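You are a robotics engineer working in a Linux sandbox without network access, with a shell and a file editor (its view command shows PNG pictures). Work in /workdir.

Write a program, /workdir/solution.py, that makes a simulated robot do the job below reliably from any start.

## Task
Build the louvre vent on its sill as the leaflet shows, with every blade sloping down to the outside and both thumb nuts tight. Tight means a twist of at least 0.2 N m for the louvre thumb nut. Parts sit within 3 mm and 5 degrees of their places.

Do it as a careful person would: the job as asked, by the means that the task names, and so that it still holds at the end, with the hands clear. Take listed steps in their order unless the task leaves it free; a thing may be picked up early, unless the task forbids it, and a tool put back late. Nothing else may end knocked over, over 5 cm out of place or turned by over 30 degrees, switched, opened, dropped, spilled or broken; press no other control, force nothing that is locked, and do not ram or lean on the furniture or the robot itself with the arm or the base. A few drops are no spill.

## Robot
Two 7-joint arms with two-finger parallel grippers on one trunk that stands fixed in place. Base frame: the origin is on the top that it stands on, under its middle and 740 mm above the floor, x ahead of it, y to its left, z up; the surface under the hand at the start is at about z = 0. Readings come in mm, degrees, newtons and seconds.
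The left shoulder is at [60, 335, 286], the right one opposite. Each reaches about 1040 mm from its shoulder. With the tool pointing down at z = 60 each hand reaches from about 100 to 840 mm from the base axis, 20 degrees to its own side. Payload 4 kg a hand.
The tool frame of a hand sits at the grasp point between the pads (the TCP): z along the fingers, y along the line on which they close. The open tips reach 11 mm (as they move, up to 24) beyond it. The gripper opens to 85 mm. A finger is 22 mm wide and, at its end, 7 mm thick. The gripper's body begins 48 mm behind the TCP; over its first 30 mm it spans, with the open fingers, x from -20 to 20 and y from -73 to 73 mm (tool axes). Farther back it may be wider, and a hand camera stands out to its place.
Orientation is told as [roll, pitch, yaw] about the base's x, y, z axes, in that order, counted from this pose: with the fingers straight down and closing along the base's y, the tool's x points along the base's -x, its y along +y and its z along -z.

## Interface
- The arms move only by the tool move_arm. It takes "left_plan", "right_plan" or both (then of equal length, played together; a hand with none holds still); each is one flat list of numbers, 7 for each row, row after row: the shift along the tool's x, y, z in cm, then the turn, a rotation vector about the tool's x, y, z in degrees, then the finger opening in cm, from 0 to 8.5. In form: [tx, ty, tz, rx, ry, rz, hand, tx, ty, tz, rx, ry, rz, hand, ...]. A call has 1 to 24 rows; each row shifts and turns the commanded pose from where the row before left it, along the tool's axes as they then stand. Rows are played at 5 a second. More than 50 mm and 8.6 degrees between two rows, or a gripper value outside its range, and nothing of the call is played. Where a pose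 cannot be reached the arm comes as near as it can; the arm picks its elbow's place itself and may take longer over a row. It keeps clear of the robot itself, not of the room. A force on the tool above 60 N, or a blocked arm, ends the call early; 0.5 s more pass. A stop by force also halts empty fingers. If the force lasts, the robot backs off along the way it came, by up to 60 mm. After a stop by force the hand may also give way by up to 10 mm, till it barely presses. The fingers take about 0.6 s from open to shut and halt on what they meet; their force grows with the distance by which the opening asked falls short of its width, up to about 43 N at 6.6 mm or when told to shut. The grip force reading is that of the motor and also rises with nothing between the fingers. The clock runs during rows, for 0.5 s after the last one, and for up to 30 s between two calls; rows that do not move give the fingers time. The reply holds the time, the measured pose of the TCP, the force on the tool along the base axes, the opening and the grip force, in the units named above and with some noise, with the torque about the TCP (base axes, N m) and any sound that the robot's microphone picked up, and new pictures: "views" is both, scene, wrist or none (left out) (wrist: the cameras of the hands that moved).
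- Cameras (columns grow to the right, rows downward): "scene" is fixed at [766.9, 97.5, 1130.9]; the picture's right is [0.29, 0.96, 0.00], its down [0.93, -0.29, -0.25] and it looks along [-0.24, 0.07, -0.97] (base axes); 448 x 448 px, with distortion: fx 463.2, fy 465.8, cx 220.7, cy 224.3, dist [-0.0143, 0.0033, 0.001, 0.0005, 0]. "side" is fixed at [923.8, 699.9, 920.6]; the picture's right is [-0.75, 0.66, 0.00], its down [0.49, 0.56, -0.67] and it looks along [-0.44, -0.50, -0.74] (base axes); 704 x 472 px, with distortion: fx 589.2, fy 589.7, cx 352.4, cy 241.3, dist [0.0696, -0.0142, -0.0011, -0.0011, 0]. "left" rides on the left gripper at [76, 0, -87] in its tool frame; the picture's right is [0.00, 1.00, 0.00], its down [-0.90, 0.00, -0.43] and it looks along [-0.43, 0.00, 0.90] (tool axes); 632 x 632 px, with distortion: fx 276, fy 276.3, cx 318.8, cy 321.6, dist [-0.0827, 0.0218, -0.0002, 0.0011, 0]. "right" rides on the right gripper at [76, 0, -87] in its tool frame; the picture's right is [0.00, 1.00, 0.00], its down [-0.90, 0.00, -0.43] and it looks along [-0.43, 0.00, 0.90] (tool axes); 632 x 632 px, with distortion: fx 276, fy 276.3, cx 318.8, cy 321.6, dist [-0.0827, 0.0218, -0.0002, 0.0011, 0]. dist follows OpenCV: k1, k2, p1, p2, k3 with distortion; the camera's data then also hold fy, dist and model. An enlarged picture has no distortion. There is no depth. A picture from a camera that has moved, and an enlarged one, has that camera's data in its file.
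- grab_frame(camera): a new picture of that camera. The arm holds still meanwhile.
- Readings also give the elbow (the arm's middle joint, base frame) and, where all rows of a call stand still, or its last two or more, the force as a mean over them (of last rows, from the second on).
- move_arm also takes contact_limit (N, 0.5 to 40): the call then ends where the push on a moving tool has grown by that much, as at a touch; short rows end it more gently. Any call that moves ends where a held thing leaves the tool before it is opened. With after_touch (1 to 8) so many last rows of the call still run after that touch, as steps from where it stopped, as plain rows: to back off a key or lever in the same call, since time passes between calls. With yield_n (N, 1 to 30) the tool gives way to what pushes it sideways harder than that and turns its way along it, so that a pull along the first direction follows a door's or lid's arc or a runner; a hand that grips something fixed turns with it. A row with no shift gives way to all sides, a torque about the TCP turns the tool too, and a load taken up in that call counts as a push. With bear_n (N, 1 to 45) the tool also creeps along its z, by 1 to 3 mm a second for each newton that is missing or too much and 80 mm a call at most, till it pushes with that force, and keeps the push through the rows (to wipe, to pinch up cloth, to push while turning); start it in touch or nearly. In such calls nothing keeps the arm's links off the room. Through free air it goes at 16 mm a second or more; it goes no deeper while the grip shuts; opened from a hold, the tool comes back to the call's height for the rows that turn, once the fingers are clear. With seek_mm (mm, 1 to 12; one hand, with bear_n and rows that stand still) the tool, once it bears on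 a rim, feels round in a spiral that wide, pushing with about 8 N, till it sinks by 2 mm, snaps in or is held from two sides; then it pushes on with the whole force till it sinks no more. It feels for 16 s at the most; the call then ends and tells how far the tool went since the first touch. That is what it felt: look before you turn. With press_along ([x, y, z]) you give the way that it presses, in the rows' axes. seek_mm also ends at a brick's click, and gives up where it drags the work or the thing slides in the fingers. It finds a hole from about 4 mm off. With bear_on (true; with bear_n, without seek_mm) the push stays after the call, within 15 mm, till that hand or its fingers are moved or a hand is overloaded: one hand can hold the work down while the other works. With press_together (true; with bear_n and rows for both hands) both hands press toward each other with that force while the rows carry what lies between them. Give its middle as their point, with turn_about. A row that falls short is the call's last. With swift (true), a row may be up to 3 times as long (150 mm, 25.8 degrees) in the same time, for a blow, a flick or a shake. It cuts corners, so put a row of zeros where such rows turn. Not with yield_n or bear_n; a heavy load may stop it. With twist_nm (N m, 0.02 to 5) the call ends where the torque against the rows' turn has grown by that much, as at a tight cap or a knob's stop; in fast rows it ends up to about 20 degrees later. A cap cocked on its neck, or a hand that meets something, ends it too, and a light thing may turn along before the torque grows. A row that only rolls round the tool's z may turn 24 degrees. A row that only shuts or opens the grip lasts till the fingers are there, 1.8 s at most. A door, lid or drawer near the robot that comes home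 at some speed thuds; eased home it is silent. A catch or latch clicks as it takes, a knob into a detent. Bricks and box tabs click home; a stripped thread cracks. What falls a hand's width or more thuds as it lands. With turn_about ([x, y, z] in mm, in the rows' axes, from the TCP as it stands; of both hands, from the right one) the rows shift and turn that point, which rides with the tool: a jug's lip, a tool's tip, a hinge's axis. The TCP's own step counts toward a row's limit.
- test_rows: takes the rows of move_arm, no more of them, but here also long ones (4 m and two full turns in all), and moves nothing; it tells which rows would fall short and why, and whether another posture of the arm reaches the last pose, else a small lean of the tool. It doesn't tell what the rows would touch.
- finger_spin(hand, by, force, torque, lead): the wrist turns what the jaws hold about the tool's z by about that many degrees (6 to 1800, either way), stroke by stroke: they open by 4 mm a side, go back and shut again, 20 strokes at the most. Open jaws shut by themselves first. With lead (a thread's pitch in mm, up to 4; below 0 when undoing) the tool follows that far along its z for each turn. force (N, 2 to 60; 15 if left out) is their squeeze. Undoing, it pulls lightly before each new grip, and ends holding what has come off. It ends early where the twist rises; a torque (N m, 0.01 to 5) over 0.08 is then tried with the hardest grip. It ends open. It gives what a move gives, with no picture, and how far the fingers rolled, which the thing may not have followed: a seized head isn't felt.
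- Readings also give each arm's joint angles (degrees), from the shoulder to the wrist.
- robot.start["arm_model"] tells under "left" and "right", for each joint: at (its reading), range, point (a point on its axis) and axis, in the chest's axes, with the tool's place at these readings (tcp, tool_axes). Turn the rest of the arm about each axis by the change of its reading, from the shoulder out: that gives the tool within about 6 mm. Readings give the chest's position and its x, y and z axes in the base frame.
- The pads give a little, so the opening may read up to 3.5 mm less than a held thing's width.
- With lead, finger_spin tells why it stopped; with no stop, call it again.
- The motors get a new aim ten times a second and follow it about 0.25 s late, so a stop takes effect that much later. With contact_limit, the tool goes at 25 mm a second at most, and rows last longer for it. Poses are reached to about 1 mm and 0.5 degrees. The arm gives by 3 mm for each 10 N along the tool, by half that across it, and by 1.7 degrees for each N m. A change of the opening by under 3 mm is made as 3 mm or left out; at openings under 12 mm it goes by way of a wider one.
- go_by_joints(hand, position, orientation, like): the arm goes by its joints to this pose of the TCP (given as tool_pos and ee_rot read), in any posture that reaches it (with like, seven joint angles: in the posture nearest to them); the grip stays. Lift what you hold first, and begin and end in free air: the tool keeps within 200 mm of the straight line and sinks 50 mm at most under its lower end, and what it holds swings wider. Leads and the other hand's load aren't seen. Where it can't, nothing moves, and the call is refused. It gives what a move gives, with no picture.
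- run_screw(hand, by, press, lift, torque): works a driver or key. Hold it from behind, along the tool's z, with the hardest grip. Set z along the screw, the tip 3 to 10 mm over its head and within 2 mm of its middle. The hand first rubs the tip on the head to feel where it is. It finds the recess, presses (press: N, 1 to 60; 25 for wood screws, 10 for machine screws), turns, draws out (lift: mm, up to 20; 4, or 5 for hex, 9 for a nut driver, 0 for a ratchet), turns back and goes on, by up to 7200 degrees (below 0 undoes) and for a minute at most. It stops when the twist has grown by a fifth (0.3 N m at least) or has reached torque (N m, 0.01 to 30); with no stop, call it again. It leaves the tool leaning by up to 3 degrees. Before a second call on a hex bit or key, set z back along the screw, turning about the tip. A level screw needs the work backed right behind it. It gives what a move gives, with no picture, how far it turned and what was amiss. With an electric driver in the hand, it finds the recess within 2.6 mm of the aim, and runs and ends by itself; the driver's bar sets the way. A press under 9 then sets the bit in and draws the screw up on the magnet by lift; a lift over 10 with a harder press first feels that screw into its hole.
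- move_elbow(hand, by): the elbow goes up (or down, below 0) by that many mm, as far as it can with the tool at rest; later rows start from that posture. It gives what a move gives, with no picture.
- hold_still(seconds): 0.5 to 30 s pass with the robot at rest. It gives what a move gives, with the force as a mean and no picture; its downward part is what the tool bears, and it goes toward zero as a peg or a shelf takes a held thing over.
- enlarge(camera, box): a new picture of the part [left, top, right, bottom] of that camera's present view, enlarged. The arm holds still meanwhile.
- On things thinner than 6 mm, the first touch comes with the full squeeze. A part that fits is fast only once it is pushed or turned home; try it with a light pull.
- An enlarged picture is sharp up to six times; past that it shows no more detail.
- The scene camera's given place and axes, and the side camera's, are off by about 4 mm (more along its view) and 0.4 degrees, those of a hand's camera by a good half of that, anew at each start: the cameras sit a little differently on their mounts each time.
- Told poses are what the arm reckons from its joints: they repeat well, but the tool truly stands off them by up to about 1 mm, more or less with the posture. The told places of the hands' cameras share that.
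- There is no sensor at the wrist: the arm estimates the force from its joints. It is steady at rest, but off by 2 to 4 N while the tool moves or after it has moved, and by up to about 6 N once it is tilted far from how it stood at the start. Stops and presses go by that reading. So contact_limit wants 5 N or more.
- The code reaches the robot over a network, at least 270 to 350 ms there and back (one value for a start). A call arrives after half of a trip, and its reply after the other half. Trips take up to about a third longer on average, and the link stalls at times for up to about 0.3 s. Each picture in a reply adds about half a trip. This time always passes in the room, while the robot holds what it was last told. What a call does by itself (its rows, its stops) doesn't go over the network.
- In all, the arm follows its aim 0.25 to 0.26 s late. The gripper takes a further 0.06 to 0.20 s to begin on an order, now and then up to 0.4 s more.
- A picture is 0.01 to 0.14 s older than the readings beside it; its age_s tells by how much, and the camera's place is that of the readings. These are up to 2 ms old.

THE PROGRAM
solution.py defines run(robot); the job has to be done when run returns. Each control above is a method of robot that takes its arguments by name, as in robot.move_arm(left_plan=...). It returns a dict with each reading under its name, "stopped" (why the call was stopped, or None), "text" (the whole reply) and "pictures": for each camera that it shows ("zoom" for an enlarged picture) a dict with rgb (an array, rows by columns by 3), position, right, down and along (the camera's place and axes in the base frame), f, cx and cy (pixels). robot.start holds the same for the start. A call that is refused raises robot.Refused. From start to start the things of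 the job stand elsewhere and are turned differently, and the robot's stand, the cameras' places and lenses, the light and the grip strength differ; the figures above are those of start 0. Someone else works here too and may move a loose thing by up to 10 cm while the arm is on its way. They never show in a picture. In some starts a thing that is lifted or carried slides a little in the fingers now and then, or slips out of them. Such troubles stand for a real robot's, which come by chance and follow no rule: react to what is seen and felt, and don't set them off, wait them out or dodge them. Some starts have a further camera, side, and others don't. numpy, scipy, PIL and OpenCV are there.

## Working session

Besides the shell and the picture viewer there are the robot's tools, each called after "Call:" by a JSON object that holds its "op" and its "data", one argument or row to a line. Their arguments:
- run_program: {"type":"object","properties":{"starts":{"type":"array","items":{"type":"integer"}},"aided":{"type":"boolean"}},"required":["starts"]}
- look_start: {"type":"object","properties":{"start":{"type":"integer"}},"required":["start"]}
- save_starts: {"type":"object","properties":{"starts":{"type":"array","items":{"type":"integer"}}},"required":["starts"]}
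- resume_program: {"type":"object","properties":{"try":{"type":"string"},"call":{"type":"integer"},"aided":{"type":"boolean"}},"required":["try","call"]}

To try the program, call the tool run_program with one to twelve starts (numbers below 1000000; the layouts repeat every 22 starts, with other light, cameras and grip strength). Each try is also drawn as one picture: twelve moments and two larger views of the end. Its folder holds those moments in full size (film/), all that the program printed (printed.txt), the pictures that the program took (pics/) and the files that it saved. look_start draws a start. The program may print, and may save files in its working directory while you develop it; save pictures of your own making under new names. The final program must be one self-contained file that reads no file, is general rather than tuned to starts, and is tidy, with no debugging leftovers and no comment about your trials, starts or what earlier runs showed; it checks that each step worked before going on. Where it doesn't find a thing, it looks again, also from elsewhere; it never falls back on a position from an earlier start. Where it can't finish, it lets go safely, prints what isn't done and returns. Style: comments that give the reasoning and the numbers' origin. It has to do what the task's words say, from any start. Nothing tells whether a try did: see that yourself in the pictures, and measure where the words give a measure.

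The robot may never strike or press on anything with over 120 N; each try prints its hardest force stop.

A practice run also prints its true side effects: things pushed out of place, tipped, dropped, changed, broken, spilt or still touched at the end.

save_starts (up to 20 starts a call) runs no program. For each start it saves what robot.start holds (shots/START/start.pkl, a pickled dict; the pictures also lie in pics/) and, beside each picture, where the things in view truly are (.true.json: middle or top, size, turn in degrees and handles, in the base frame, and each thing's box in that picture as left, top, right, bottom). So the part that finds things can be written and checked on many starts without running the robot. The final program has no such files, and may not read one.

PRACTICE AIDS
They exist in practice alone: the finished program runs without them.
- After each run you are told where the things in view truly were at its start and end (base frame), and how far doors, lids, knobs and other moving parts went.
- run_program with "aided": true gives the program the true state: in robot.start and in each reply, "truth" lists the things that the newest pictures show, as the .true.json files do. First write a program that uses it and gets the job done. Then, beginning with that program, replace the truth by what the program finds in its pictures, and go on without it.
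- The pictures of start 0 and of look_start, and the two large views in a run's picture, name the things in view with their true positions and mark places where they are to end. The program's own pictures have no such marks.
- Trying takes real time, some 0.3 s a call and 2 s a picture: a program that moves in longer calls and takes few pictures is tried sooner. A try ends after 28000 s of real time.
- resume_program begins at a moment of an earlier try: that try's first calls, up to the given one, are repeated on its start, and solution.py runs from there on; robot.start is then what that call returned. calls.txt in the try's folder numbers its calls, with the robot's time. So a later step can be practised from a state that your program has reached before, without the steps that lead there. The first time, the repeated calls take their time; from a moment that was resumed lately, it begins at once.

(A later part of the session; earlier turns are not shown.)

```bash
cd /workdir && cat src/g_build.py
```

```text
# ------------------------------------------------------------------------------------- building

STEPS = [step for level in range(4) for step in (('grey holder', 1, level), ('black holder', -1, level), ('blade', 0, level))]
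STEPS += [('channel', 1, 0), ('channel', -1, 0), ('head', 0, 0), ('nut', 1, 0), ('nut', -1, 0)]
GUARD = 14      # N: ends a move through what should be free air; the reading itself is off by up to 6
TOUCH = 8       # N: the least that is surely a touch
SEATED = 3.5    # mm: a touch this near the expected height is the seat; the nearest rim lies 5 mm higher
TORQUE = 0.4    # N m: twice what is asked, since the wrist's reading is off by some 0.1
TRIES = 14      # moves and searches that one step may take


class Job(Table):
    """The steps of the leaflet."""

    def __init__(self, robot):
        super().__init__(robot)
        self.failed = []            # plans that met something
        self.skew = np.eye(4)       # corrects the measured pose of what is held
        self.setback = False
        self.twists = [1, -1, 1]    # the first nut is tried again once the second has pulled the head down

    # Choosing what to move where.

    def plans(self, part, starts, ways, fitting, without=None):
        """The plans for a part, best first; those much like one that has failed come last."""
        def ends(plan):
            return [T @ plan.grasp.tool for T in (plan.start, plan.way.poses[-1])]

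        starts, doubtful = [U for T in starts for U in twins(part.kind, T)], []
        for plan in plans(self.arms, part, grasps_of(part.kind, fitting), starts, ways, self.others(without),
                          [t for t in self.loose if t is not without]):
            if any(plan.arm is old.arm and all(distance(A, B) < 15 and angle(A, B) < 12 for A, B in zip(ends(plan), ends(old)))
                   for old in self.failed):
                doubtful.append(plan)
            else:
                yield plan
        yield from doubtful

    def free_spots(self, part):
        """Places on the table with room for this part and a hand, the roomiest first."""
        obstacles = np.concatenate([POLE, BASES] + [t.boxes() for t in self.others(part)])
        size = np.linalg.norm(part.shape.corners[:, :2] - part.shape.middle[:2], axis=1).max()
        room = np.minimum(point_gaps(self.spots, obstacles).min(1), point_gaps(self.spots + 120 * Z, obstacles).min(1))
        spots = []
        for k in np.argsort(-room):
            if room[k] > min(size, 40) + 8 and all(np.linalg.norm(self.spots[k] - spot) > 70 for spot in spots):
                spots.append(self.spots[k])
        return spots[:8]

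    def stands(self, part, spot, quarters):
        """The poses in which the part has room on this spot, so many quarter turns off upright.
        For no spot: in the rack's free slots."""
        if spot is None:
            poses = [slot @ turn(Z, yaw) for slot in self.slots for yaw in (0, 180)]
        else:
            poses = [pose(spot) @ turn(Z, yaw) @ T for T in resting(part.kind) if quarter_turns(part.kind, T) == quarters
                     for yaw in range(0, 360, 45)]
        around = np.concatenate([t.boxes() for t in self.others(part) if spot is not None or t.kind != 'rack'])
        return [T for T in poses if hand_clearance(T[None], part.shape.boxes, around, -np.inf)[0] > (2 if spot is None else 8)]

    def relay(self, part, ways):
        """A plan that sets the part down where it can be taken better, and more upright if it has
        fallen over; or None.  It is worth as much as its worse half."""
        lying = quarter_turns(part.kind, part.pose)
        best = None
        for spot in [None] * (part.kind == 'blade') + self.free_spots(part):
            goals = ways if lying < 2 else [way_down(T) for T in self.stands(part, spot, 0)]
            onward = {}
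            for plan in itertools.islice(self.plans(part, self.stands(part, spot, max(lying - 1, 0)), goals, lying < 2), 30):
                for T in twins(part.kind, plan.start)[:2]:
                    onward.setdefault(T.round(3).tobytes(), way_down(T)._replace(merit=np.sqrt(plan.merit)))
            plan = next(self.plans(part, [part.pose], list(onward.values()), False), None)
            if plan and (not best or plan.merit > best.merit):
                best = plan
            if best and best.merit > 0.2:
                break
        return best

    def make_room(self, part, ways):
        """A neighbour that stands in the part's way and a plan that moves it off; or None."""
        def gap(other):
            return min(np.linalg.norm(other.middle() - p) for p in (part.middle(), ways[0].poses[-1][:3, 3]))

        for other in sorted((t for t in self.loose if t is not part and t.kind != 'blade'), key=gap)[:4]:
            if next(self.plans(part, [part.pose], ways, True, other), None):
                spots = sorted(self.free_spots(other), key=lambda spot: -np.linalg.norm(spot - other.middle()))
                goals = [way_down(pose(spot) @ turn(Z, yaw) @ resting(other.kind)[0]) for spot in spots[:3] for yaw in range(0, 360, 45)]
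                plan = next(self.plans(other, [other.pose], goals, False), None)
                if plan:
                    return other, plan
        return None

    def choose(self, kind, ways):
        """What to move next toward this step: a part, its plan, and whether that is the step itself."""
        parts = [t for t in self.loose if t.kind == kind]
        options = [(part, next(self.plans(part, [part.pose], ways, True), None)) for part in parts]
        options = [(part, plan, True) for part, plan in options if plan]
        if options and kind == 'blade':
            # The blade next to the sill goes first: the louvre soon stands in the hand's way.
            return min(options, key=lambda o: distance(o[0].pose, self.sill.pose) + 500 * (o[1].merit < 0.1))
        if options:
            return max(options, key=lambda o: o[1].merit)
        for part in sorted(parts, key=lambda t: quarter_turns(kind, t.pose)):
            plan = self.relay(part, ways)
            if plan:
                return part, plan, False
        for part in parts:
            other = self.make_room(part, ways)
            if other:
                return *other, False
        raise Trouble(f'no way to fit a {kind}' if parts else f'no {kind} is to be found')

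    # Moving a part.

    def go(self, arm, *goals, **options):
        """A move that should touch nothing."""
        stopped = arm.move(*goals, contact_limit=GUARD, **options)
        if stopped:
            raise Trouble(f'the {arm.name} hand was stopped: {stopped}')

    def back_out(self, arm):
        """Takes the hand back to the height of travel by the way that it came."""
        while arm.back:
            if all(arm.move(arm.back[-1], contact_limit=force) for force in (GUARD, 25, 35)):
                raise Trouble(f'the {arm.name} hand is stuck')
            arm.back.pop()

    def look_round(self, arm):
        """A picture before the hand goes down.  Someone may have moved something into its way."""
        picture, known = self.look(arm), len(self.missing)
        self.watch([picture])
        if len(self.missing) > known:
            raise Trouble(f'a {self.missing[-1].kind} is not where it was')
        return picture

    def pick(self, part, plan):
        arm, grasp = plan.arm, plan.grasp
        part.pose = plan.start
        self.travel(arm, plan.pick)
        arm.back = [arm.tool]
        for height, reach in ((55, 6), (0, 4)):
            if not self.locate(part, [self.look_round(arm)], reach):
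                self.lose(part)
                raise Trouble(f'the {part.kind} is not where it was')
            arm.settle()
            arm.back.append(arm.tool)
            stopped = arm.move(shift(z=height) @ part.pose @ grasp.tool, opening=grasp.opening, contact_limit=GUARD)
            if stopped:
                self.failed.append(plan)
                self.lose(part)
                raise Trouble(f'the hand met something over the {part.kind}: {stopped}')
        arm.move(opening=max(grasp.width - 8, 0), rest=1)
        if not arm.grips(grasp.width):
            gap = arm.gap
            arm.let_go(grasp.opening)
            self.lose(part)
            raise Trouble(f'the fingers closed to {gap} mm on the {part.kind}')
        self.remove(part)
        arm.load, arm.width = held_boxes(part.shape, grasp), grasp.width
        arm.back = [way_in(part.shape, grasp, [part.pose])[0]]
        # Edge on, depth is told only by the edge's width, with an error of some mm.  But that error
        # stays the same, and here the pose is known: so only what changes from now on counts.
        self.skew = inverse(self.measure(arm, part, grasp)[0] @ grasp.tool) if edge_on(grasp) else np.eye(4)

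    def measure(self, arm, part, grasp):
        """The part's pose in the fingers, and the share of its edges that bears that out.  It can
        have slid and turned only along the pads."""
        shape = part.shape
        spots = edge_marks(grasp)[:, None] if edge_on(grasp) else [carry(inverse(grasp.tool), shape.corners)]
        pictures = [arm.picture(carry(arm.tool, spot)) for spot in spots]
        fingers = [box_planes(b) for b in move_boxes(arm.tool, hand_boxes(grasp.width)[:7])]
        x, y, z = arm.tool[:3, :3].T
        fits = []
        for degrees in (0,) if edge_on(grasp) else (0, -5, 5, -10, 10):
            T = arm.tool @ turn(Y, degrees) @ inverse(grasp.tool)
            if edge_on(grasp):
                T, share = refine(pictures, shape, T, (3, 0.5, 2, 0.3, 3, 0.3), 4, fingers, arm.tool)
            else:
                T = home_in(pictures, shape, T, y, (x, z), 7, 2.5, fingers, 0.4)[1]
                T, share = refine(pictures, shape, T, (1.5, 0.5, 1.5, 0.3, 2, 0.3), 1.5, fingers, arm.tool)
            # Of poses that fit about as well, the one that calls for the least slide is the likeliest.
            fits.append((share - angle(arm.tool, T @ grasp.tool) / 200 - distance(arm.tool, T @ grasp.tool) / 200, T))
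        share, T = max(fits, key=lambda f: f[0])
        self.note('held', part.kind, share, apart(np.eye(4), inverse(arm.tool) @ T @ grasp.tool))
        self.debug(pictures, part.kind, T, fingers)
        return inverse(arm.tool) @ T, share

    def frame_error(self, arm, picture, without=None):
        """How far this picture puts the sill and what is on it from their known place.  What the
        arm reckons in this posture is off by as much, so goals near the sill are moved alike."""
        built = [t for t in [self.sill] + self.fitted if t is not without]
        others = in_the_way([t for t in self.things if t not in built], self.sill.shape, self.sill.pose, [picture])
        error, share = refine([picture], joined(built), arm.bias, (1, 1, 1, 0.15, 0.15, 0.15), 2, others, picture.frame)
        self.note('frame', share, apart(self.sill.pose @ shift(z=180), error @ self.sill.pose @ shift(z=180)))
        return error if share > 0.4 else arm.bias

    def place(self, part, plan, fitting):
        arm, grasp = plan.arm, plan.grasp
        self.travel(arm, plan.place)
        picture = self.look_round(arm)
        error = self.frame_error(arm, picture) if fitting else np.eye(4)
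        held, share = self.measure(arm, part, grasp)
        held = self.skew @ held if share > 0.45 else inverse(grasp.tool)
        slide = np.abs(apart(np.eye(4), held @ grasp.tool))
        self.note('slide', slide)
        if fitting and share <= 0.45:
            raise Trouble('it is not seen clearly in the fingers')
        if fitting and edge_on(grasp) and (slide > (2, 2, 3, 2, 2, 2)).any():
            raise Trouble('it has slid in the fingers')
        goals = [error @ T @ inverse(held) for T in plan.way.poses]
        arm.back = [arm.tool]
        arm.settle()
        self.go(arm, goals[0])
        arm.back.append(goals[0])
        arm.settle()
        (getattr(self, 'fit_' + part.kind.split()[-1]) if fitting else self.set_down)(arm, *goals[1:])
        self.note('at seat', apart(goals[-1] @ held, arm.tool @ held))
        arm.let_go(grasp.opening)
        part.pose = plan.way.poses[-1]
        self.add(part)
        arm.back = way_out(grasp, arm.tool)[:0:-1]

    def carry(self, part, plan, fitting):
        """Brings a part to its place.  One that will not go there is put back."""
        arm = plan.arm
        self.pick(part, plan)
        undo = plan._replace(way=way_down(part.pose), place=plan.pick)
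        for goal in (plan, plan, undo, undo):
            try:
                self.back_out(arm)
                self.place(part, goal, fitting and goal is plan)
                break
            except Slipped:
                part.pose = arm.tool @ inverse(plan.grasp.tool)
                self.missing.append(part)
                arm.let_go(plan.grasp.opening)
                raise
            except Trouble as trouble:
                print(f'{part.kind}: {trouble}')
        if arm.width:
            self.put_down(arm)
            self.missing.append(part)
        self.back_out(arm)
        if goal is undo:
            self.failed.append(plan)
            raise Trouble(f'the {part.kind} did not get to its place')

    def put_down(self, arm):
        """The last resort: what the hand holds goes straight down till it touches, and is let go."""
        arm.back.append(arm.tool)
        arm.move(shift(z=-hand_clearance(arm.tool[None], arm.load, (), most=np.inf)[0] - 2) @ arm.tool, contact_limit=TOUCH)
        arm.let_go(arm.width + 16)

    # Fitting.  Each gets the tool's poses along the rest of the part's way.

    def lower(self, arm, goal):
        """Sets the part down by touch.  Gives how far above the goal it came to rest."""
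        arm.move(shift(z=-2) @ goal, step=1.5, contact_limit=TOUCH)
        return arm.tool[2, 3] - goal[2, 3]

    def set_down(self, arm, goal):
        if self.lower(arm, goal) > 6:
            raise Trouble('it meets something on its way down')

    def thread_on(self, arm, goal):
        """Lowers a part over a stud or a post.  Where it lands on a rim, the hand feels round."""
        for _ in range(3):
            if self.lower(arm, goal) < SEATED:
                return
            arm.move(rest=2, bear_n=10, seek_mm=3, press_along=(-arm.tool[2, :3]).tolist())
            arm.settle()
            goal = shift(*(arm.tool - goal)[:2, 3]) @ goal
        if self.lower(arm, goal) > SEATED:
            raise Trouble('it does not go on')

    def fit_holder(self, arm, seat):
        def above(height):
            return shift(z=height - arm.tool[2, 3]) @ arm.aim

        self.thread_on(arm, shift(z=POST_TOP - 10 - STUD_TOP - 4) @ arm.aim)
        arm.settle()
        # Guided by the post it goes faster, and some rubbing is no stop.
        arm.move(above(min(seat[2, 3] + 5, arm.tool[2, 3])), contact_limit=20)
        self.thread_on(arm, above(seat[2, 3]))

    def fit_blade(self, arm, seat):
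        arm.move(shift(z=5) @ seat, step=3, contact_limit=TOUCH)
        if self.lower(arm, seat) > SEATED:
            raise Trouble('it does not get down to its ledges')

    def fit_channel(self, arm, seat):
        inward = unit((seat - arm.tool)[:3, 3] * [1, 1, 0])
        arm.move(pose(inward * 2.5 + Z * 1.5) @ seat, step=2, contact_limit=TOUCH + 2)
        if (seat - arm.tool)[:3, 3] @ inward > 2.5:
            raise Trouble('it does not slide on')
        self.lower(arm, shift(z=-1.5) @ arm.aim)

    def fit_head(self, arm, over, seat):
        self.go(arm, over)
        arm.back.append(over)
        arm.settle()
        self.thread_on(arm, seat)

    def fit_nut(self, arm, on, turned):
        self.thread_on(arm, on)
        # A first part of a turn under a light push starts the thread.
        arm.move(arm.aim @ inverse(on) @ turned, bear_n=5)
        arm.settle()

    def seated(self, part, seat, pictures, error):
        """Whether these pictures show the part in its seat, as closely as the task asks."""
        T = error @ seat
        others = in_the_way(self.others(part), part.shape, T, pictures)
        slack = (2, 2, 5, 2, 2, 0) if part.kind == 'nut' else (2, 2, 2, 2, 2, 2)
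        U, share = refine(pictures, part.shape, T, slack, 4, others)
        score = max(match(p, part.shape, U, np.zeros((1, 3)), 1.5 / p.scale(U[:3, 3]), others)[0] for p in pictures)
        off = np.abs(apart(T @ pose(part.shape.middle), U @ pose(part.shape.middle)))
        self.note('seated', part.kind, score, share, apart(T, U))
        self.debug(pictures, part.kind, U, others)
        return share > 0.6 and score > GONE and (off < (3, 3, 6 if part.kind == 'nut' else 3, 5, 5, 5)).all()

    def next_seat(self):
        step = STEPS[len(self.fitted)]
        return self.sill.pose @ (shift(z=THREAD_START - NUT_FOOT - 1) if step[0] == 'nut' else np.eye(4)) @ seat_of(*step)

    def accept(self, part):
        part.pose, part.faint = self.next_seat(), False
        self.remove(part)
        self.things.append(part)
        self.fitted.append(part)

    def advance(self):
        """Does the next step of the leaflet, or a move that prepares it."""
        step = STEPS[len(self.fitted)]
        ways = [Way([self.sill.pose @ T for T in way.poses], way.merit) for way in ways_to(*step)]
        part, plan, fitting = self.choose(step[0], ways)
        self.note('PLAN', step, part.kind, fitting, plan.arm.name, plan.merit, 'lean', lean_of(plan.start @ plan.grasp.tool), lean_of(plan.way.poses[-1] @ plan.grasp.tool), part.middle())
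        self.carry(part, plan, fitting)
        if fitting:
            picture = self.look(plan.arm)
            if not self.seated(part, self.next_seat(), [picture], self.frame_error(plan.arm, picture)):
                self.lose(part)
                raise Trouble(f'the {part.kind} is not seen in its place')
            self.accept(part)

    def regroup(self):
        """After a setback: the hands come up, and what is missing is looked for, first in its place."""
        for arm in self.arms:
            self.back_out(arm)
        if len(self.fitted) < len(STEPS):
            kind, seat = STEPS[len(self.fitted)][0], self.next_seat()
            middle = carry(seat, SHAPES[kind].middle)
            for part in [t for t in self.missing if t.kind == kind and np.linalg.norm((t.middle() - middle)[:2]) < 50][:1]:
                pictures = self.close_views(middle, 0.7 * part.shape.radius + 15)
                if pictures and self.seated(part, seat, pictures, np.eye(4)):
                    self.missing.remove(part)
                    self.accept(part)
        self.hunt()

    def tighten(self, nut):
        """Spins a nut down its stud till it takes the torque, and makes sure that it then sits on the head."""
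        plan = next(self.plans(nut, [nut.pose], [way_down(T) for T in twins('nut', nut.pose)], True), None)
        if not plan:
            raise Trouble('no hand gets at the nut')
        arm, grasp = plan.arm, plan.grasp
        self.travel(arm, plan.pick)
        arm.back = [arm.tool]
        error = self.frame_error(arm, self.look(arm), nut)
        picture = self.look(arm, nut.middle() + block(*[(-18, 18)] * 3))
        T, share = refine([picture], nut.shape, error @ plan.start, (1, 1, 3, 0, 0, 0), 4, self.hiding(nut, [picture]))
        self.note('nut', share, apart(error @ plan.start, T))
        self.debug([picture], 'nut', T)
        if share < 0.5:
            self.lose(nut)
            raise Trouble('the nut is not on its stud')
        arm.settle()
        self.go(arm, T @ grasp.tool, opening=grasp.opening)
        stopped, rolled = None, 0
        # The M6 thread has a pitch of 1 mm; the nut has some 7 mm to go.
        while not stopped and rolled < 10 * 360:
            stopped = arm.call('finger_spin', hand=arm.name, by=min(1800, 10 * 360 + 6 - rolled), force=20, torque=TORQUE, lead=1)
            rolled += max(abs(arm.reply['fingers rolled']), 90)
        arm.settle()
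        arm.let_go(grasp.opening)
        arm.back = way_out(grasp, arm.tool)[:0:-1]
        self.back_out(arm)
        picture = self.look(arm, nut.middle() + block(*[(-18, 18)] * 3))
        T = refine([picture], nut.shape, shift(z=-min(rolled / 360, T[2, 3] - NUT_FOOT)) @ T, (1, 1, 3, 0, 0, 0), 4)[0]
        nut.pose = shift(z=T[2, 3] - nut.pose[2, 3]) @ nut.pose
        self.note('tightened', rolled, T[2, 3])
        if 'torque' not in str(stopped) or T[2, 3] > NUT_FOOT + 3:
            raise Trouble(f'the nut stands {T[2, 3] - NUT_FOOT:.0f} mm over the head; the turning ended so: {stopped}')

    def build(self):
        self.survey()
        self.carry_on()

    def carry_on(self):
        tries = collections.Counter()
        while self.twists:
            stage = len(self.fitted), len(self.twists)
            tries[stage] += 1
            if tries[stage] > TRIES:
                raise Trouble('too many tries')
            self.note('STAGE', stage)
            try:
                if self.setback:
                    self.setback = False
                    self.regroup()
                elif len(self.fitted) < len(STEPS):
                    self.advance()
                else:
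                    self.tighten(min(self.fitted[-2:], key=lambda t: distance(t.pose, self.sill.pose @ seat_of('nut', self.twists[0], 0))))
                    self.twists.pop(0)
            except Trouble as trouble:
                print(f'setback: {trouble}')
                self.setback = True

    def withdraw(self):
        """Leaves the hands empty and clear."""
        for arm in self.arms:
            with contextlib.suppress(Trouble):
                if arm.width:
                    self.put_down(arm)
            with contextlib.suppress(Trouble):
                self.back_out(arm)
        for arm in self.arms:
            with contextlib.suppress(Trouble):
                self.park(arm)

    def undone(self):
        parts = [f'{kind} {level + 1}' if kind[-6:] in ('holder', 'blade') else kind for kind, _, level in STEPS[len(self.fitted):]]
        return ', '.join(parts + ['tightening the nuts'] * bool(self.twists))


def run(robot):
    job = Job(robot)
    try:
        job.build()
    except Trouble as trouble:
        print(f'Stopped: {trouble}.')
    job.withdraw()
    print(f'Not done: {job.undone()}.' if job.twists else 'The louvre vent is built and both nuts are tight.')
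```

```bash
cd /workdir && cat src/f_job.py src/z_dev.py
```

```text
# ---------------------------------------------------------------------------- knowing the table

KIT = {'channel': 2, 'head': 1, 'grey holder': 4, 'black holder': 4, 'nut': 2}
LEAFLET_TOP = 265.0
# Places to look at, for the left hand; the right one takes their mirror images.  A picture from
# 460 mm up takes in half a metre square or more: the first two cover most of what an arm reaches.
OUTLOOKS = (((280, 130), (480, 330)), ((560, 80), (320, 430)), ((200, 200), (660, 330)))
# Scores of match: a part that is there gives 0.35 to 0.85, bare table or another thing under 0.25.
SURE, LIKELY, GONE = 0.45, 0.25, 0.15
SEARCHES = 4    # for one missing part


class Table:
    """What is where on the table, and the arms' ways above it."""

    def __init__(self, robot):
        self.robot = robot
        self.arms = [Arm(robot, 'left'), Arm(robot, 'right')]
        self.random = np.random.default_rng(0)
        self.things = []        # all that is known, but for what a hand holds
        self.loose = []         # those of them that are still to be fitted
        self.fitted = []        # and those that are, in the leaflet's order
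        self.missing = []       # parts to be looked for, with the pose in which they were last known
        self.floor = LEAFLET_TOP    # the height that travel keeps above; lower once the leaflet is found
        self.sill = None
        self.spots = None       # places that are surely on the table
        self.slots = []         # the poses of the blades in their rack

    def others(self, thing):
        return [t for t in self.things if t is not thing]

    def obstacles(self):
        return np.concatenate([POLE] + [t.boxes() for t in self.things])

    def hiding(self, thing, pictures):
        return in_the_way(self.others(thing), thing.shape, thing.pose, pictures)

    def add(self, part):
        self.things.append(part)
        self.loose.append(part)

    def remove(self, part):
        self.things = self.others(part)
        self.loose = [t for t in self.loose if t is not part]
        self.fitted = [t for t in self.fitted if t is not part]

    def lose(self, part):
        self.remove(part)
        self.missing.append(part)

    def other_arm(self, arm):
        return self.arms[arm is self.arms[0]]

    def travel(self, arm, posture):
        """Takes the arm to a posture above all things, the other arm having made room."""
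        self.park(self.other_arm(arm))
        self.swing(arm, posture)

    def swing(self, arm, posture):
        obstacles = np.r_[self.obstacles(), self.other_arm(arm).boxes()]
        for q in route(arm, posture, obstacles, self.random, self.floor):
            arm.go_by_joints(q)

    def park(self, arm):
        if not arm.parked:
            self.swing(arm, best_posture(arm, [PARKED[arm.side]], POLE)[0])
            arm.parked = True

    def look(self, arm, around=None):
        """A picture from the hand, with what the robot hides in it marked."""
        picture = arm.picture(around)
        own = move_boxes(arm.tool, np.r_[hand_boxes(round(arm.gap))[:7], arm.load])
        pole = [box((-20, 20), (-20, 20), (z, z + 100)) for z in range(0, 800, 100)]
        for b in np.r_[own, self.other_arm(arm).boxes(), BASES, POLE[1:], pole]:
            picture.cover(box_corners(b))
        return picture

    def views(self, arm, target, far, count, size=None, whim=5):
        """Pictures of the target from that far, with the hand turned differently for each; with a
        size, enlarged to take in so many mm round it.  Fewer if the arm cannot get there.
        With more whim, the first view is less often the plain one from above."""
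        obstacles = np.r_[self.obstacles(), PARKING[-arm.side]]
        poses = viewpoints(target, far)
        poses = poses[hand_clearance(poses, hand_boxes(85), np.r_[obstacles, BASES], self.floor) > 28]
        eyes = (poses @ CAMERA)[:, :3, 3]
        clear = np.array([not blocked(target[None], eye, [s for t in self.things if point_gaps(target[None], t.boxes()).min() > 5
                                                         for s in t.solids()])[0] for eye in eyes])
        pictures = []
        if len(poses):
            q, miss = arm.chain.postures(poses, np.zeros(len(poses)))
            merit = posture_merit(arm, q, miss, obstacles)
            fresh = np.array([300 - 3 * lean_of(T) for T in poses]) - np.abs(q[:, 6]) / 10 + self.random.uniform(0, whim, len(q))
            while len(pictures) < count and merit.max() > 0.3:
                best = np.argmax((merit > 0.3) * merit * fresh * np.where(clear, 1, 0.2))
                merit[best] = 0
                self.travel(arm, q[best])
                pictures.append(self.look(arm, size and target + block(*[(-size, size)] * 3)))
                unlike = [angle(T, poses[best]) + np.linalg.norm(eye - eyes[best]) / 3 for T, eye in zip(poses, eyes)]
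                fresh = np.minimum(fresh, unlike) if len(pictures) > 1 else np.array(unlike)
        return pictures

    def close_views(self, target, size=None, count=3, whim=5):
        """Pictures of a place, by the arm that is nearest or already at work."""
        pictures = []
        for arm in sorted(self.arms, key=lambda a: np.linalg.norm(target - a.chain.shoulder) + 200 * a.parked):
            pictures += self.views(arm, target, 360, count - len(pictures), size, whim)
        return pictures

    def overview(self, arm, places):
        return [p for x, y in places for p in self.views(arm, np.array([x, arm.side * y, 0]), 460, 1)]

    def survey(self):
        """Finds the sill, the leaflet and all parts, and the cameras' true seats on the hands."""
        for arm in self.arms:
            if arm.tool[2, 3] < 330:
                arm.move(pose(np.r_[arm.tool[:2, 3], 330], arm.tool[:3, :3]), contact_limit=15)
        seen, outlooks = {arm: self.overview(arm, OUTLOOKS[0]) for arm in self.arms}, list(OUTLOOKS[1:])

        def insist(kind, find, sure, least):
            """Adds what find gives, having looked from further places as long as it was in doubt."""
            while True:
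                score, T = (find(sum(seen.values(), [])) or [(0, None)])[0]
                self.note(kind, score, T is not None and apart(np.eye(4), T))
                if score > sure or not outlooks:
                    break
                places = outlooks.pop(0)
                for arm in self.arms:
                    seen[arm] += self.overview(arm, places)
            if score < least:
                raise Trouble(f'the {kind} is nowhere to be seen')
            self.things.append(Thing(kind, T))
            return self.things[-1]

        self.sill = insist('sill', lambda pictures: detect(pictures, 'sill', (350, 0), 550, 1), 0.3, GONE)
        poses = []
        for arm in self.arms:
            seen[arm] += self.views(arm, self.sill.middle(), 330, 4)
            poses.append(self.calibrate(arm, seen[arm]))
        self.sill.pose = between(*poses, 0.5)
        for arm, T in zip(self.arms, poses):
            arm.bias = T @ inverse(self.sill.pose)
        insist('leaflet', find_leaflet, 1.25, 1)
        self.floor = CEILING
        middle = self.sill.middle()
        rack = insist('rack', lambda pictures: detect(pictures, 'rack', middle, 560, 1, things=self.things), SURE, LIKELY)
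        for y in SLOTS:
            self.add(Thing('blade', rack.pose @ shift(0, y, RACK_FLOOR)))
        pictures = sum(seen.values(), [])
        for kind, count in KIT.items():
            found = detect(pictures, kind, middle, 560, count + 1, things=self.things)
            self.note(kind, [round(s, 2) for s, _ in found])
            for score, T in (found + [(0, self.sill.pose)] * count)[:count]:
                (self.add if score > SURE else self.missing.append)(Thing(kind, T))
        for part in self.loose:
            self.locate(part, best_views(pictures, part.shape, part.pose, self.hiding(part, pictures)), 4)
        self.slots = [t.pose for t in self.loose if t.kind == 'blade']
        # Whatever lies between the things that stand on the table is table too.
        hull = ConvexHull([t.middle()[:2] for t in self.things]).equations
        grid = np.array(list(itertools.product(range(0, 900, 20), range(-600, 600, 20), [0.0])))
        self.spots = grid[(grid[:, :2] @ hull[:, :2].T + hull[:, 2]).max(1) < 0]
        self.hunt()

    def calibrate(self, arm, pictures):
        """Fits the sill and the camera's seat together: seen from all sides, only the true seat
        puts the sill in one place."""
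        shape = self.sill.shape
        fits = []
        for flip in (0, 180):
            for picture in pictures:
                picture.set_fix(np.eye(4))
            T = home_in(pictures, shape, self.sill.pose @ turn(Z, flip), Z, (X, Y), 9, 2, finest=1.5)[1]
            T, share = refine(pictures, shape, T, (5, 5, 0.5, 0, 0, 2), 8, calibrate=True)
            fits.append((share, T, inverse(pictures[0].told) @ pictures[0].frame))
        share, self.sill.pose, arm.fix = max(fits, key=lambda f: f[0])
        self.note('calibration', arm.name, [round(f[0], 2) for f in fits], apart(np.eye(4), self.sill.pose), apart(np.eye(4), arm.fix))
        for picture in pictures:
            picture.set_fix(arm.fix)
        return self.sill.pose

    def locate(self, part, pictures, reach):
        """Fits a resting part within reach of where it was.  False if it is not there."""
        if not pictures:
            return False
        others = self.hiding(part, pictures)
        turns = not spins_freely(part.kind, part.pose)
        score, T = home_in(pictures, part.shape, part.pose, Z, (X, Y), reach, turns * np.degrees(reach / part.shape.radius), others)
        T, share = refine(pictures, part.shape, T, (2, 2, 0, 0, 0, 2 * turns), 2, others, pose(part.middle()))
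        self.note('locate', part.kind, score, share, apart(part.pose, T))
        if score > LIKELY and share > 0.6 or score > SURE and len(pictures) > 1 or part.faint and score > GONE and share > 0.45:
            part.pose = T
            return True
        return False

    def watch(self, pictures):
        """Notes as missing each loose part whose place these pictures show without it."""
        near = np.array(list(itertools.product((-2, 0, 2), (-2, 0, 2), [0])))
        # A blade lies loose on its ledges till the next holders are on.
        for part in [t for t in self.loose + [t for t in self.fitted[-1:] if t.kind == 'blade'] if not t.faint]:
            others = self.hiding(part, pictures)
            scores = [match(p, part.shape, part.pose, near, 1.5 / p.scale(part.middle()) + 1, others).max() for p in pictures
                      if p.scale(part.middle()) > 0.5 and in_sight(p, part.shape, part.pose, others) > 0.7]
            if scores and max(scores) < 1.5 * GONE: self.note('watch', part.kind, part.middle(), max(scores))
            if scores and max(scores) < GONE:
                self.lose(part)

    def hunt(self):
        """Looks for the missing parts: round where they were last, then everywhere.  Each new
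        search for a part looks from other sides."""
        wanted = [part for part in self.missing if part.searches < SEARCHES]
        for part in wanted:
            if part in self.missing:
                middle = part.middle() * [1, 1, 0]
                pictures = self.close_views(middle + 30 * Z, 170 if part.searches % 2 else None,
                                            5 if part.searches else 4, 5 + 150 * part.searches)
                part.searches += 1
                self.watch(pictures)
                self.pick_out(pictures, middle, 260)
        if any(part in self.missing for part in wanted):
            pictures = [p for arm in self.arms for p in self.overview(arm, sum(OUTLOOKS, ()))]
            self.watch(pictures)
            self.pick_out(pictures, np.array([400, 0, 0]), 640)

    def pick_out(self, pictures, middle, reach):
        """Goes to what looks like a missing part in these pictures, and takes a close look."""
        tried = []
        for part in list(self.missing):
            found = [f for rest in resting(part.kind) for f in detect(pictures, part.kind, middle, reach, 2, rest, self.things)]
            if max(found, key=lambda f: f[0], default=[0])[0] < SURE:
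                found += detect_askew(pictures, part.kind, middle, reach, self.things, self.random)[:2]
            self.note('hunt', part.kind, [(round(s, 2), carry(T, part.shape.middle).round().tolist()) for s, T in found if s > 0.15])
            for score, T in sorted(found, key=lambda f: -f[0])[:5]:
                place = carry(T, part.shape.middle)
                on_table = (np.linalg.norm((self.spots - place)[:, :2], axis=1).min() < 250
                            and point_gaps(place[None], np.r_[POLE, BASES]).min() > 5)
                if score > LIKELY - 0.05 and on_table and not any(k == part.kind and np.linalg.norm(place - p) < 25 for k, p in tried):
                    tried.append((part.kind, place))
                    if self.identify(part, T):
                        break

    def identify(self, part, guess):
        """Tells from close by whether the part is where this guess has it, and how it lies."""
        shape = part.shape
        place = carry(guess, shape.middle)
        pictures = self.close_views(place, 0.7 * shape.radius + 15, 4)
        if len(pictures) < 2:
            return False
        others = in_the_way(self.things, shape, guess, pictures)
        rests = [pose(place * [1, 1, 0]) @ T for T in resting(part.kind)]
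        fits = [home_in(pictures, shape, T, Z, (X, Y), 14, 0 if spins_freely(part.kind, T) else 180, others) for T in rests]
        # A pose on the bare table is the likelier one, and is taken unless another fits clearly better.
        askew = detect_askew(pictures, part.kind, place, shape.radius + 25, self.things, self.random)
        askew.append(home_in(pictures, shape, refine(pictures, shape, guess, (2,) * 6, 3, others)[0], Z, (X, Y), 1, 0, others))
        fits += [(score - 0.06, T) for score, T in askew]
        score, T = max((f for f in fits if can_rest(shape, f[1], self.things)), key=lambda f: f[0], default=(0, guess))
        share = refine(pictures, shape, T, (0.5,) * 6, 2, others)[1]
        self.note('identify', part.kind, [round(s, 2) for s, _ in fits], share, carry(T, shape.middle), T[:3, 0], T[:3, 2])
        self.debug(pictures, part.kind, T, others)
        if score < LIKELY or share < 0.45:
            return False
        part.faint = np.linalg.norm(part.middle() - carry(T, shape.middle)) < 5
        part.pose, part.searches = T, 0
        self.missing.remove(part)
        self.add(part)
        return True


# ---- development only
import pickle, time, traceback
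np.set_printoptions(precision=2, suppress=True, linewidth=200)
def note(self, *what):
    if what[0] == 'STAGE':
        return save(self)
    print('   ', *[round(float(w), 2) if isinstance(w, (float, np.floating)) else w for w in what], flush=True)
Table.note = note

class Logged:
    def __init__(s, robot):
        s.r, s.start, s.n, s.Refused = robot, robot.start, 0, robot.Refused
    def __getattr__(s, name):
        if name.startswith('_'): raise AttributeError(name)
        def call(**kw):
            try: o = getattr(s.r, name)(**kw)
            except s.Refused as e:
                print('REFUSED', name, str(e)[:60], {k: np.round(v).tolist() for k, v in kw.items() if k in ('like', 'position')}); raise
            s.n += 1
            h = kw.get('hand') or kw.get('camera') or ('left' if 'left_plan' in kw else 'right')
            extra = {k: v for k, v in kw.items() if k not in ('hand', 'camera', 'left_plan', 'right_plan', 'position', 'orientation', 'like', 'box', 'press_along')}
            if name == 'go_by_joints': extra['dq'] = round(np.abs(np.array(kw['like']) - o[h + '_joint angles']).max())
            if name in ('grab_frame', 'enlarge'): print(f'#{s.n} {name} {h}')
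            else:
                more = o['text'].split('chest axes')[-1].split('\n')[1:] + [l for l in o['text'].split('\n') if 'sound' in l]
                print(f"#{s.n} {o['time_s']:.0f}s {name} {h}", extra, o[h + '_tool_pos'], o[h + '_ee_rot'], 'F', o[h + '_ft_force'], 'M', o[h + '_moment'], 'gap', o[h + '_finger_gap'], o[h + '_grip_force'], ' | '.join(l[:110] for l in more), flush=True)
            return o
        return call

def debug(self, pictures, kind, T, others=()):
    for k, picture in enumerate(pictures):
        im = picture.rgb[..., ::-1].astype(np.uint8).copy()
        for u, v in edge_samples(picture, SHAPES[kind], T, others)[1]:
            if abs(u) < 2000 and abs(v) < 2000: cv2.circle(im, (int(round(u)), int(round(v))), 1, (0, 0, 255), -1)
        cv2.imwrite(f'fit_{self.robot.n:03d}_{k}_{kind.split()[-1]}.jpg', im)
Table.debug = debug

def save(job):
    robot = job.robot
    for a in job.arms: a.lens.rgb = a.lens.free = None; a.lens.cache = {}
    state = dict(n=robot.n, job={k: v for k, v in vars(job).items() if k not in ('robot', 'arms', 'things', 'loose', 'sill', 'missing', 'fitted', 'failed')},
                 arms=[{**{k: v for k, v in vars(a).items() if k not in ('chain', 'lens', 'robot', 'reply')}, 'chain': vars(a.chain), 'lens': vars(a.lens)} for a in job.arms],
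                 things=[(t.kind, t.pose, t in job.loose) for t in job.things], missing=[(t.kind, t.pose) for t in job.missing],
                 fitted=[job.things.index(t) for t in job.fitted])
    pickle.dump(state, open(f'state_{robot.n:03d}.pkl', 'wb'))
    print(f'=== fitted {len(job.fitted)} at call {robot.n}', flush=True)

def restore(robot, state):
    def make(cls, d):
        o = cls.__new__(cls); o.__dict__.update(d); return o
    job = make(Job, state['job']); job.robot = robot; robot.n = state['n']; job.failed = []; vars(job).setdefault('slots', [])
    job.arms = [make(Arm, {**a, 'chain': make(Chain, a['chain']), 'lens': make(Picture, a['lens']), 'robot': robot}) for a in state['arms']]
    job.things = [Thing(k, T) for k, T, _ in state['things']]
    job.loose = [t for t, s in zip(job.things, state['things']) if s[2]]
    job.missing = [Thing(*m) for m in state['missing']]
    job.fitted = [job.things[k] for k in state['fitted']]
    job.sill = next(t for t in job.things if t.kind == 'sill')
    return job

STATE = None
LAST = 99
final_run, final_advance, final_withdraw = run, Job.advance, Job.withdraw

def advance(self):
    if len(self.fitted) >= LAST: raise KeyboardInterrupt
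    final_advance(self)
Job.advance = advance

DROPS = 0
final_pick, final_survey = Job.pick, Job.survey

def let_fall(job, part, plan):
    arm, rnd, kind = plan.arm, job.dice, part.kind
    h = rnd.uniform(55, 110); arm.move(shift(z=h) @ arm.aim, contact_limit=GUARD)
    if kind == 'blade':
        T = shift(*rnd.uniform(-25, 25, 2)) @ pose(arm.aim[:3, 3]) @ turn(Z, rnd.uniform(-25, 25)) @ pose(-arm.aim[:3, 3]) @ arm.aim @ turn(X, rnd.uniform(-15, 15))
        options = [T]
    else:
        a = {'nut': 58, 'channel': 20, 'head': 12}.get(kind, 55)
        options = [arm.aim @ turn(Y, s * a) for s in rnd.permutation([1, -1])] + [arm.aim @ turn(X, 35 * s) for s in (1, -1)]
    boxes = np.r_[hand_boxes(plan.grasp.opening), arm.load]
    for T in options:
        if hand_clearance(line_of([arm.aim, T], 10), boxes, np.r_[job.obstacles(), BASES]).min() > 5 and lean_of(T) < 70:
            arm.back.append(arm.aim); arm.move(T, contact_limit=GUARD); break
    part.pose = arm.tool @ inverse(plan.grasp.tool); job.missing.append(part); arm.let_go(plan.grasp.opening + 10)
    raise Slipped(f'DEV dropped the {kind} from {h:.0f} at {part.middle().round()}')

def pick(self, part, plan):
    final_pick(self, part, plan)
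    if part.kind in getattr(self, 'victims', ()):
        self.victims.remove(part.kind); let_fall(self, part, plan)
Job.pick = pick

def survey(self):
    final_survey(self)
    if not DROPS: return
    self.dice = np.random.default_rng(int(abs(self.robot.start['left_tool_pos'][0]) * 10) + DROPS)
    for kind in ['nut', self.dice.choice(['grey holder', 'black holder']), self.dice.choice(['channel', 'channel', 'head'])]:
        kind = str(kind); self.victims = [kind]
        ways = [Way([self.sill.pose @ T for T in w.poses], w.merit) for w in ways_to(*next(s for s in STEPS if s[0] == kind))]
        options = [(t, next(self.plans(t, [t.pose], [way_down(t.pose)], True), None)) for t in self.loose if t.kind == kind]
        options = [o for o in options if o[1]]
        if not options: continue
        part, plan = options[self.dice.integers(len(options))]; setback = False
        for k in range(8):
            self.note('STAGE', k)
            try:
                if k == 0: self.carry(part, plan, False)
                elif setback or part in self.missing: setback = False; self.regroup()
                elif lean_of(part.pose @ turn(X, 180)) < 3 and part.pose[2, 3] < 3 or kind == 'channel' and abs(part.pose[2, 2]) > 0.998:
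                    print(f'DEV {kind} stands at {part.middle().round()}'); break
                else:
                    plan = self.relay(part, ways)
                    print(f'DEV {kind} lies {part.middle().round()} z-axis {part.pose[:3, 2].round(2)}; relay {plan and (round(plan.merit, 2), plan.grasp.width)}')
                    if not plan: break
                    self.carry(part, plan, False)
            except Trouble as trouble:
                print(f'setback: {trouble}'); setback = True
    self.victims = ['blade']
Job.survey = survey

def run(robot):
    import builtins
    t0 = time.time(); said = []
    def tee(*a, **k):
        if a and isinstance(a[0], str) and not a[0].startswith(('#', '   ', '===')): said.append(f'[{robot.n}] ' + a[0][:130])
        builtins.print(*a, **k)
    globals()['print'] = tee
    robot = Logged(robot)
    try:
        if STATE:
            import base64
            job = restore(robot, pickle.loads(base64.b64decode(STATE))); job.carry_on(); job.withdraw()
        else:
            final_run(robot)
    except KeyboardInterrupt:
        pass
    except Exception:
        traceback.print_exc(); said.append(traceback.format_exc()[-600:])
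    builtins.print(' ' * 2600)
    builtins.print('\n'.join(said), 'wall', round(time.time() - t0), 'cpu', round(time.process_time()), 'MB', __import__('resource').getrusage(0).ru_maxrss // 1024)
```

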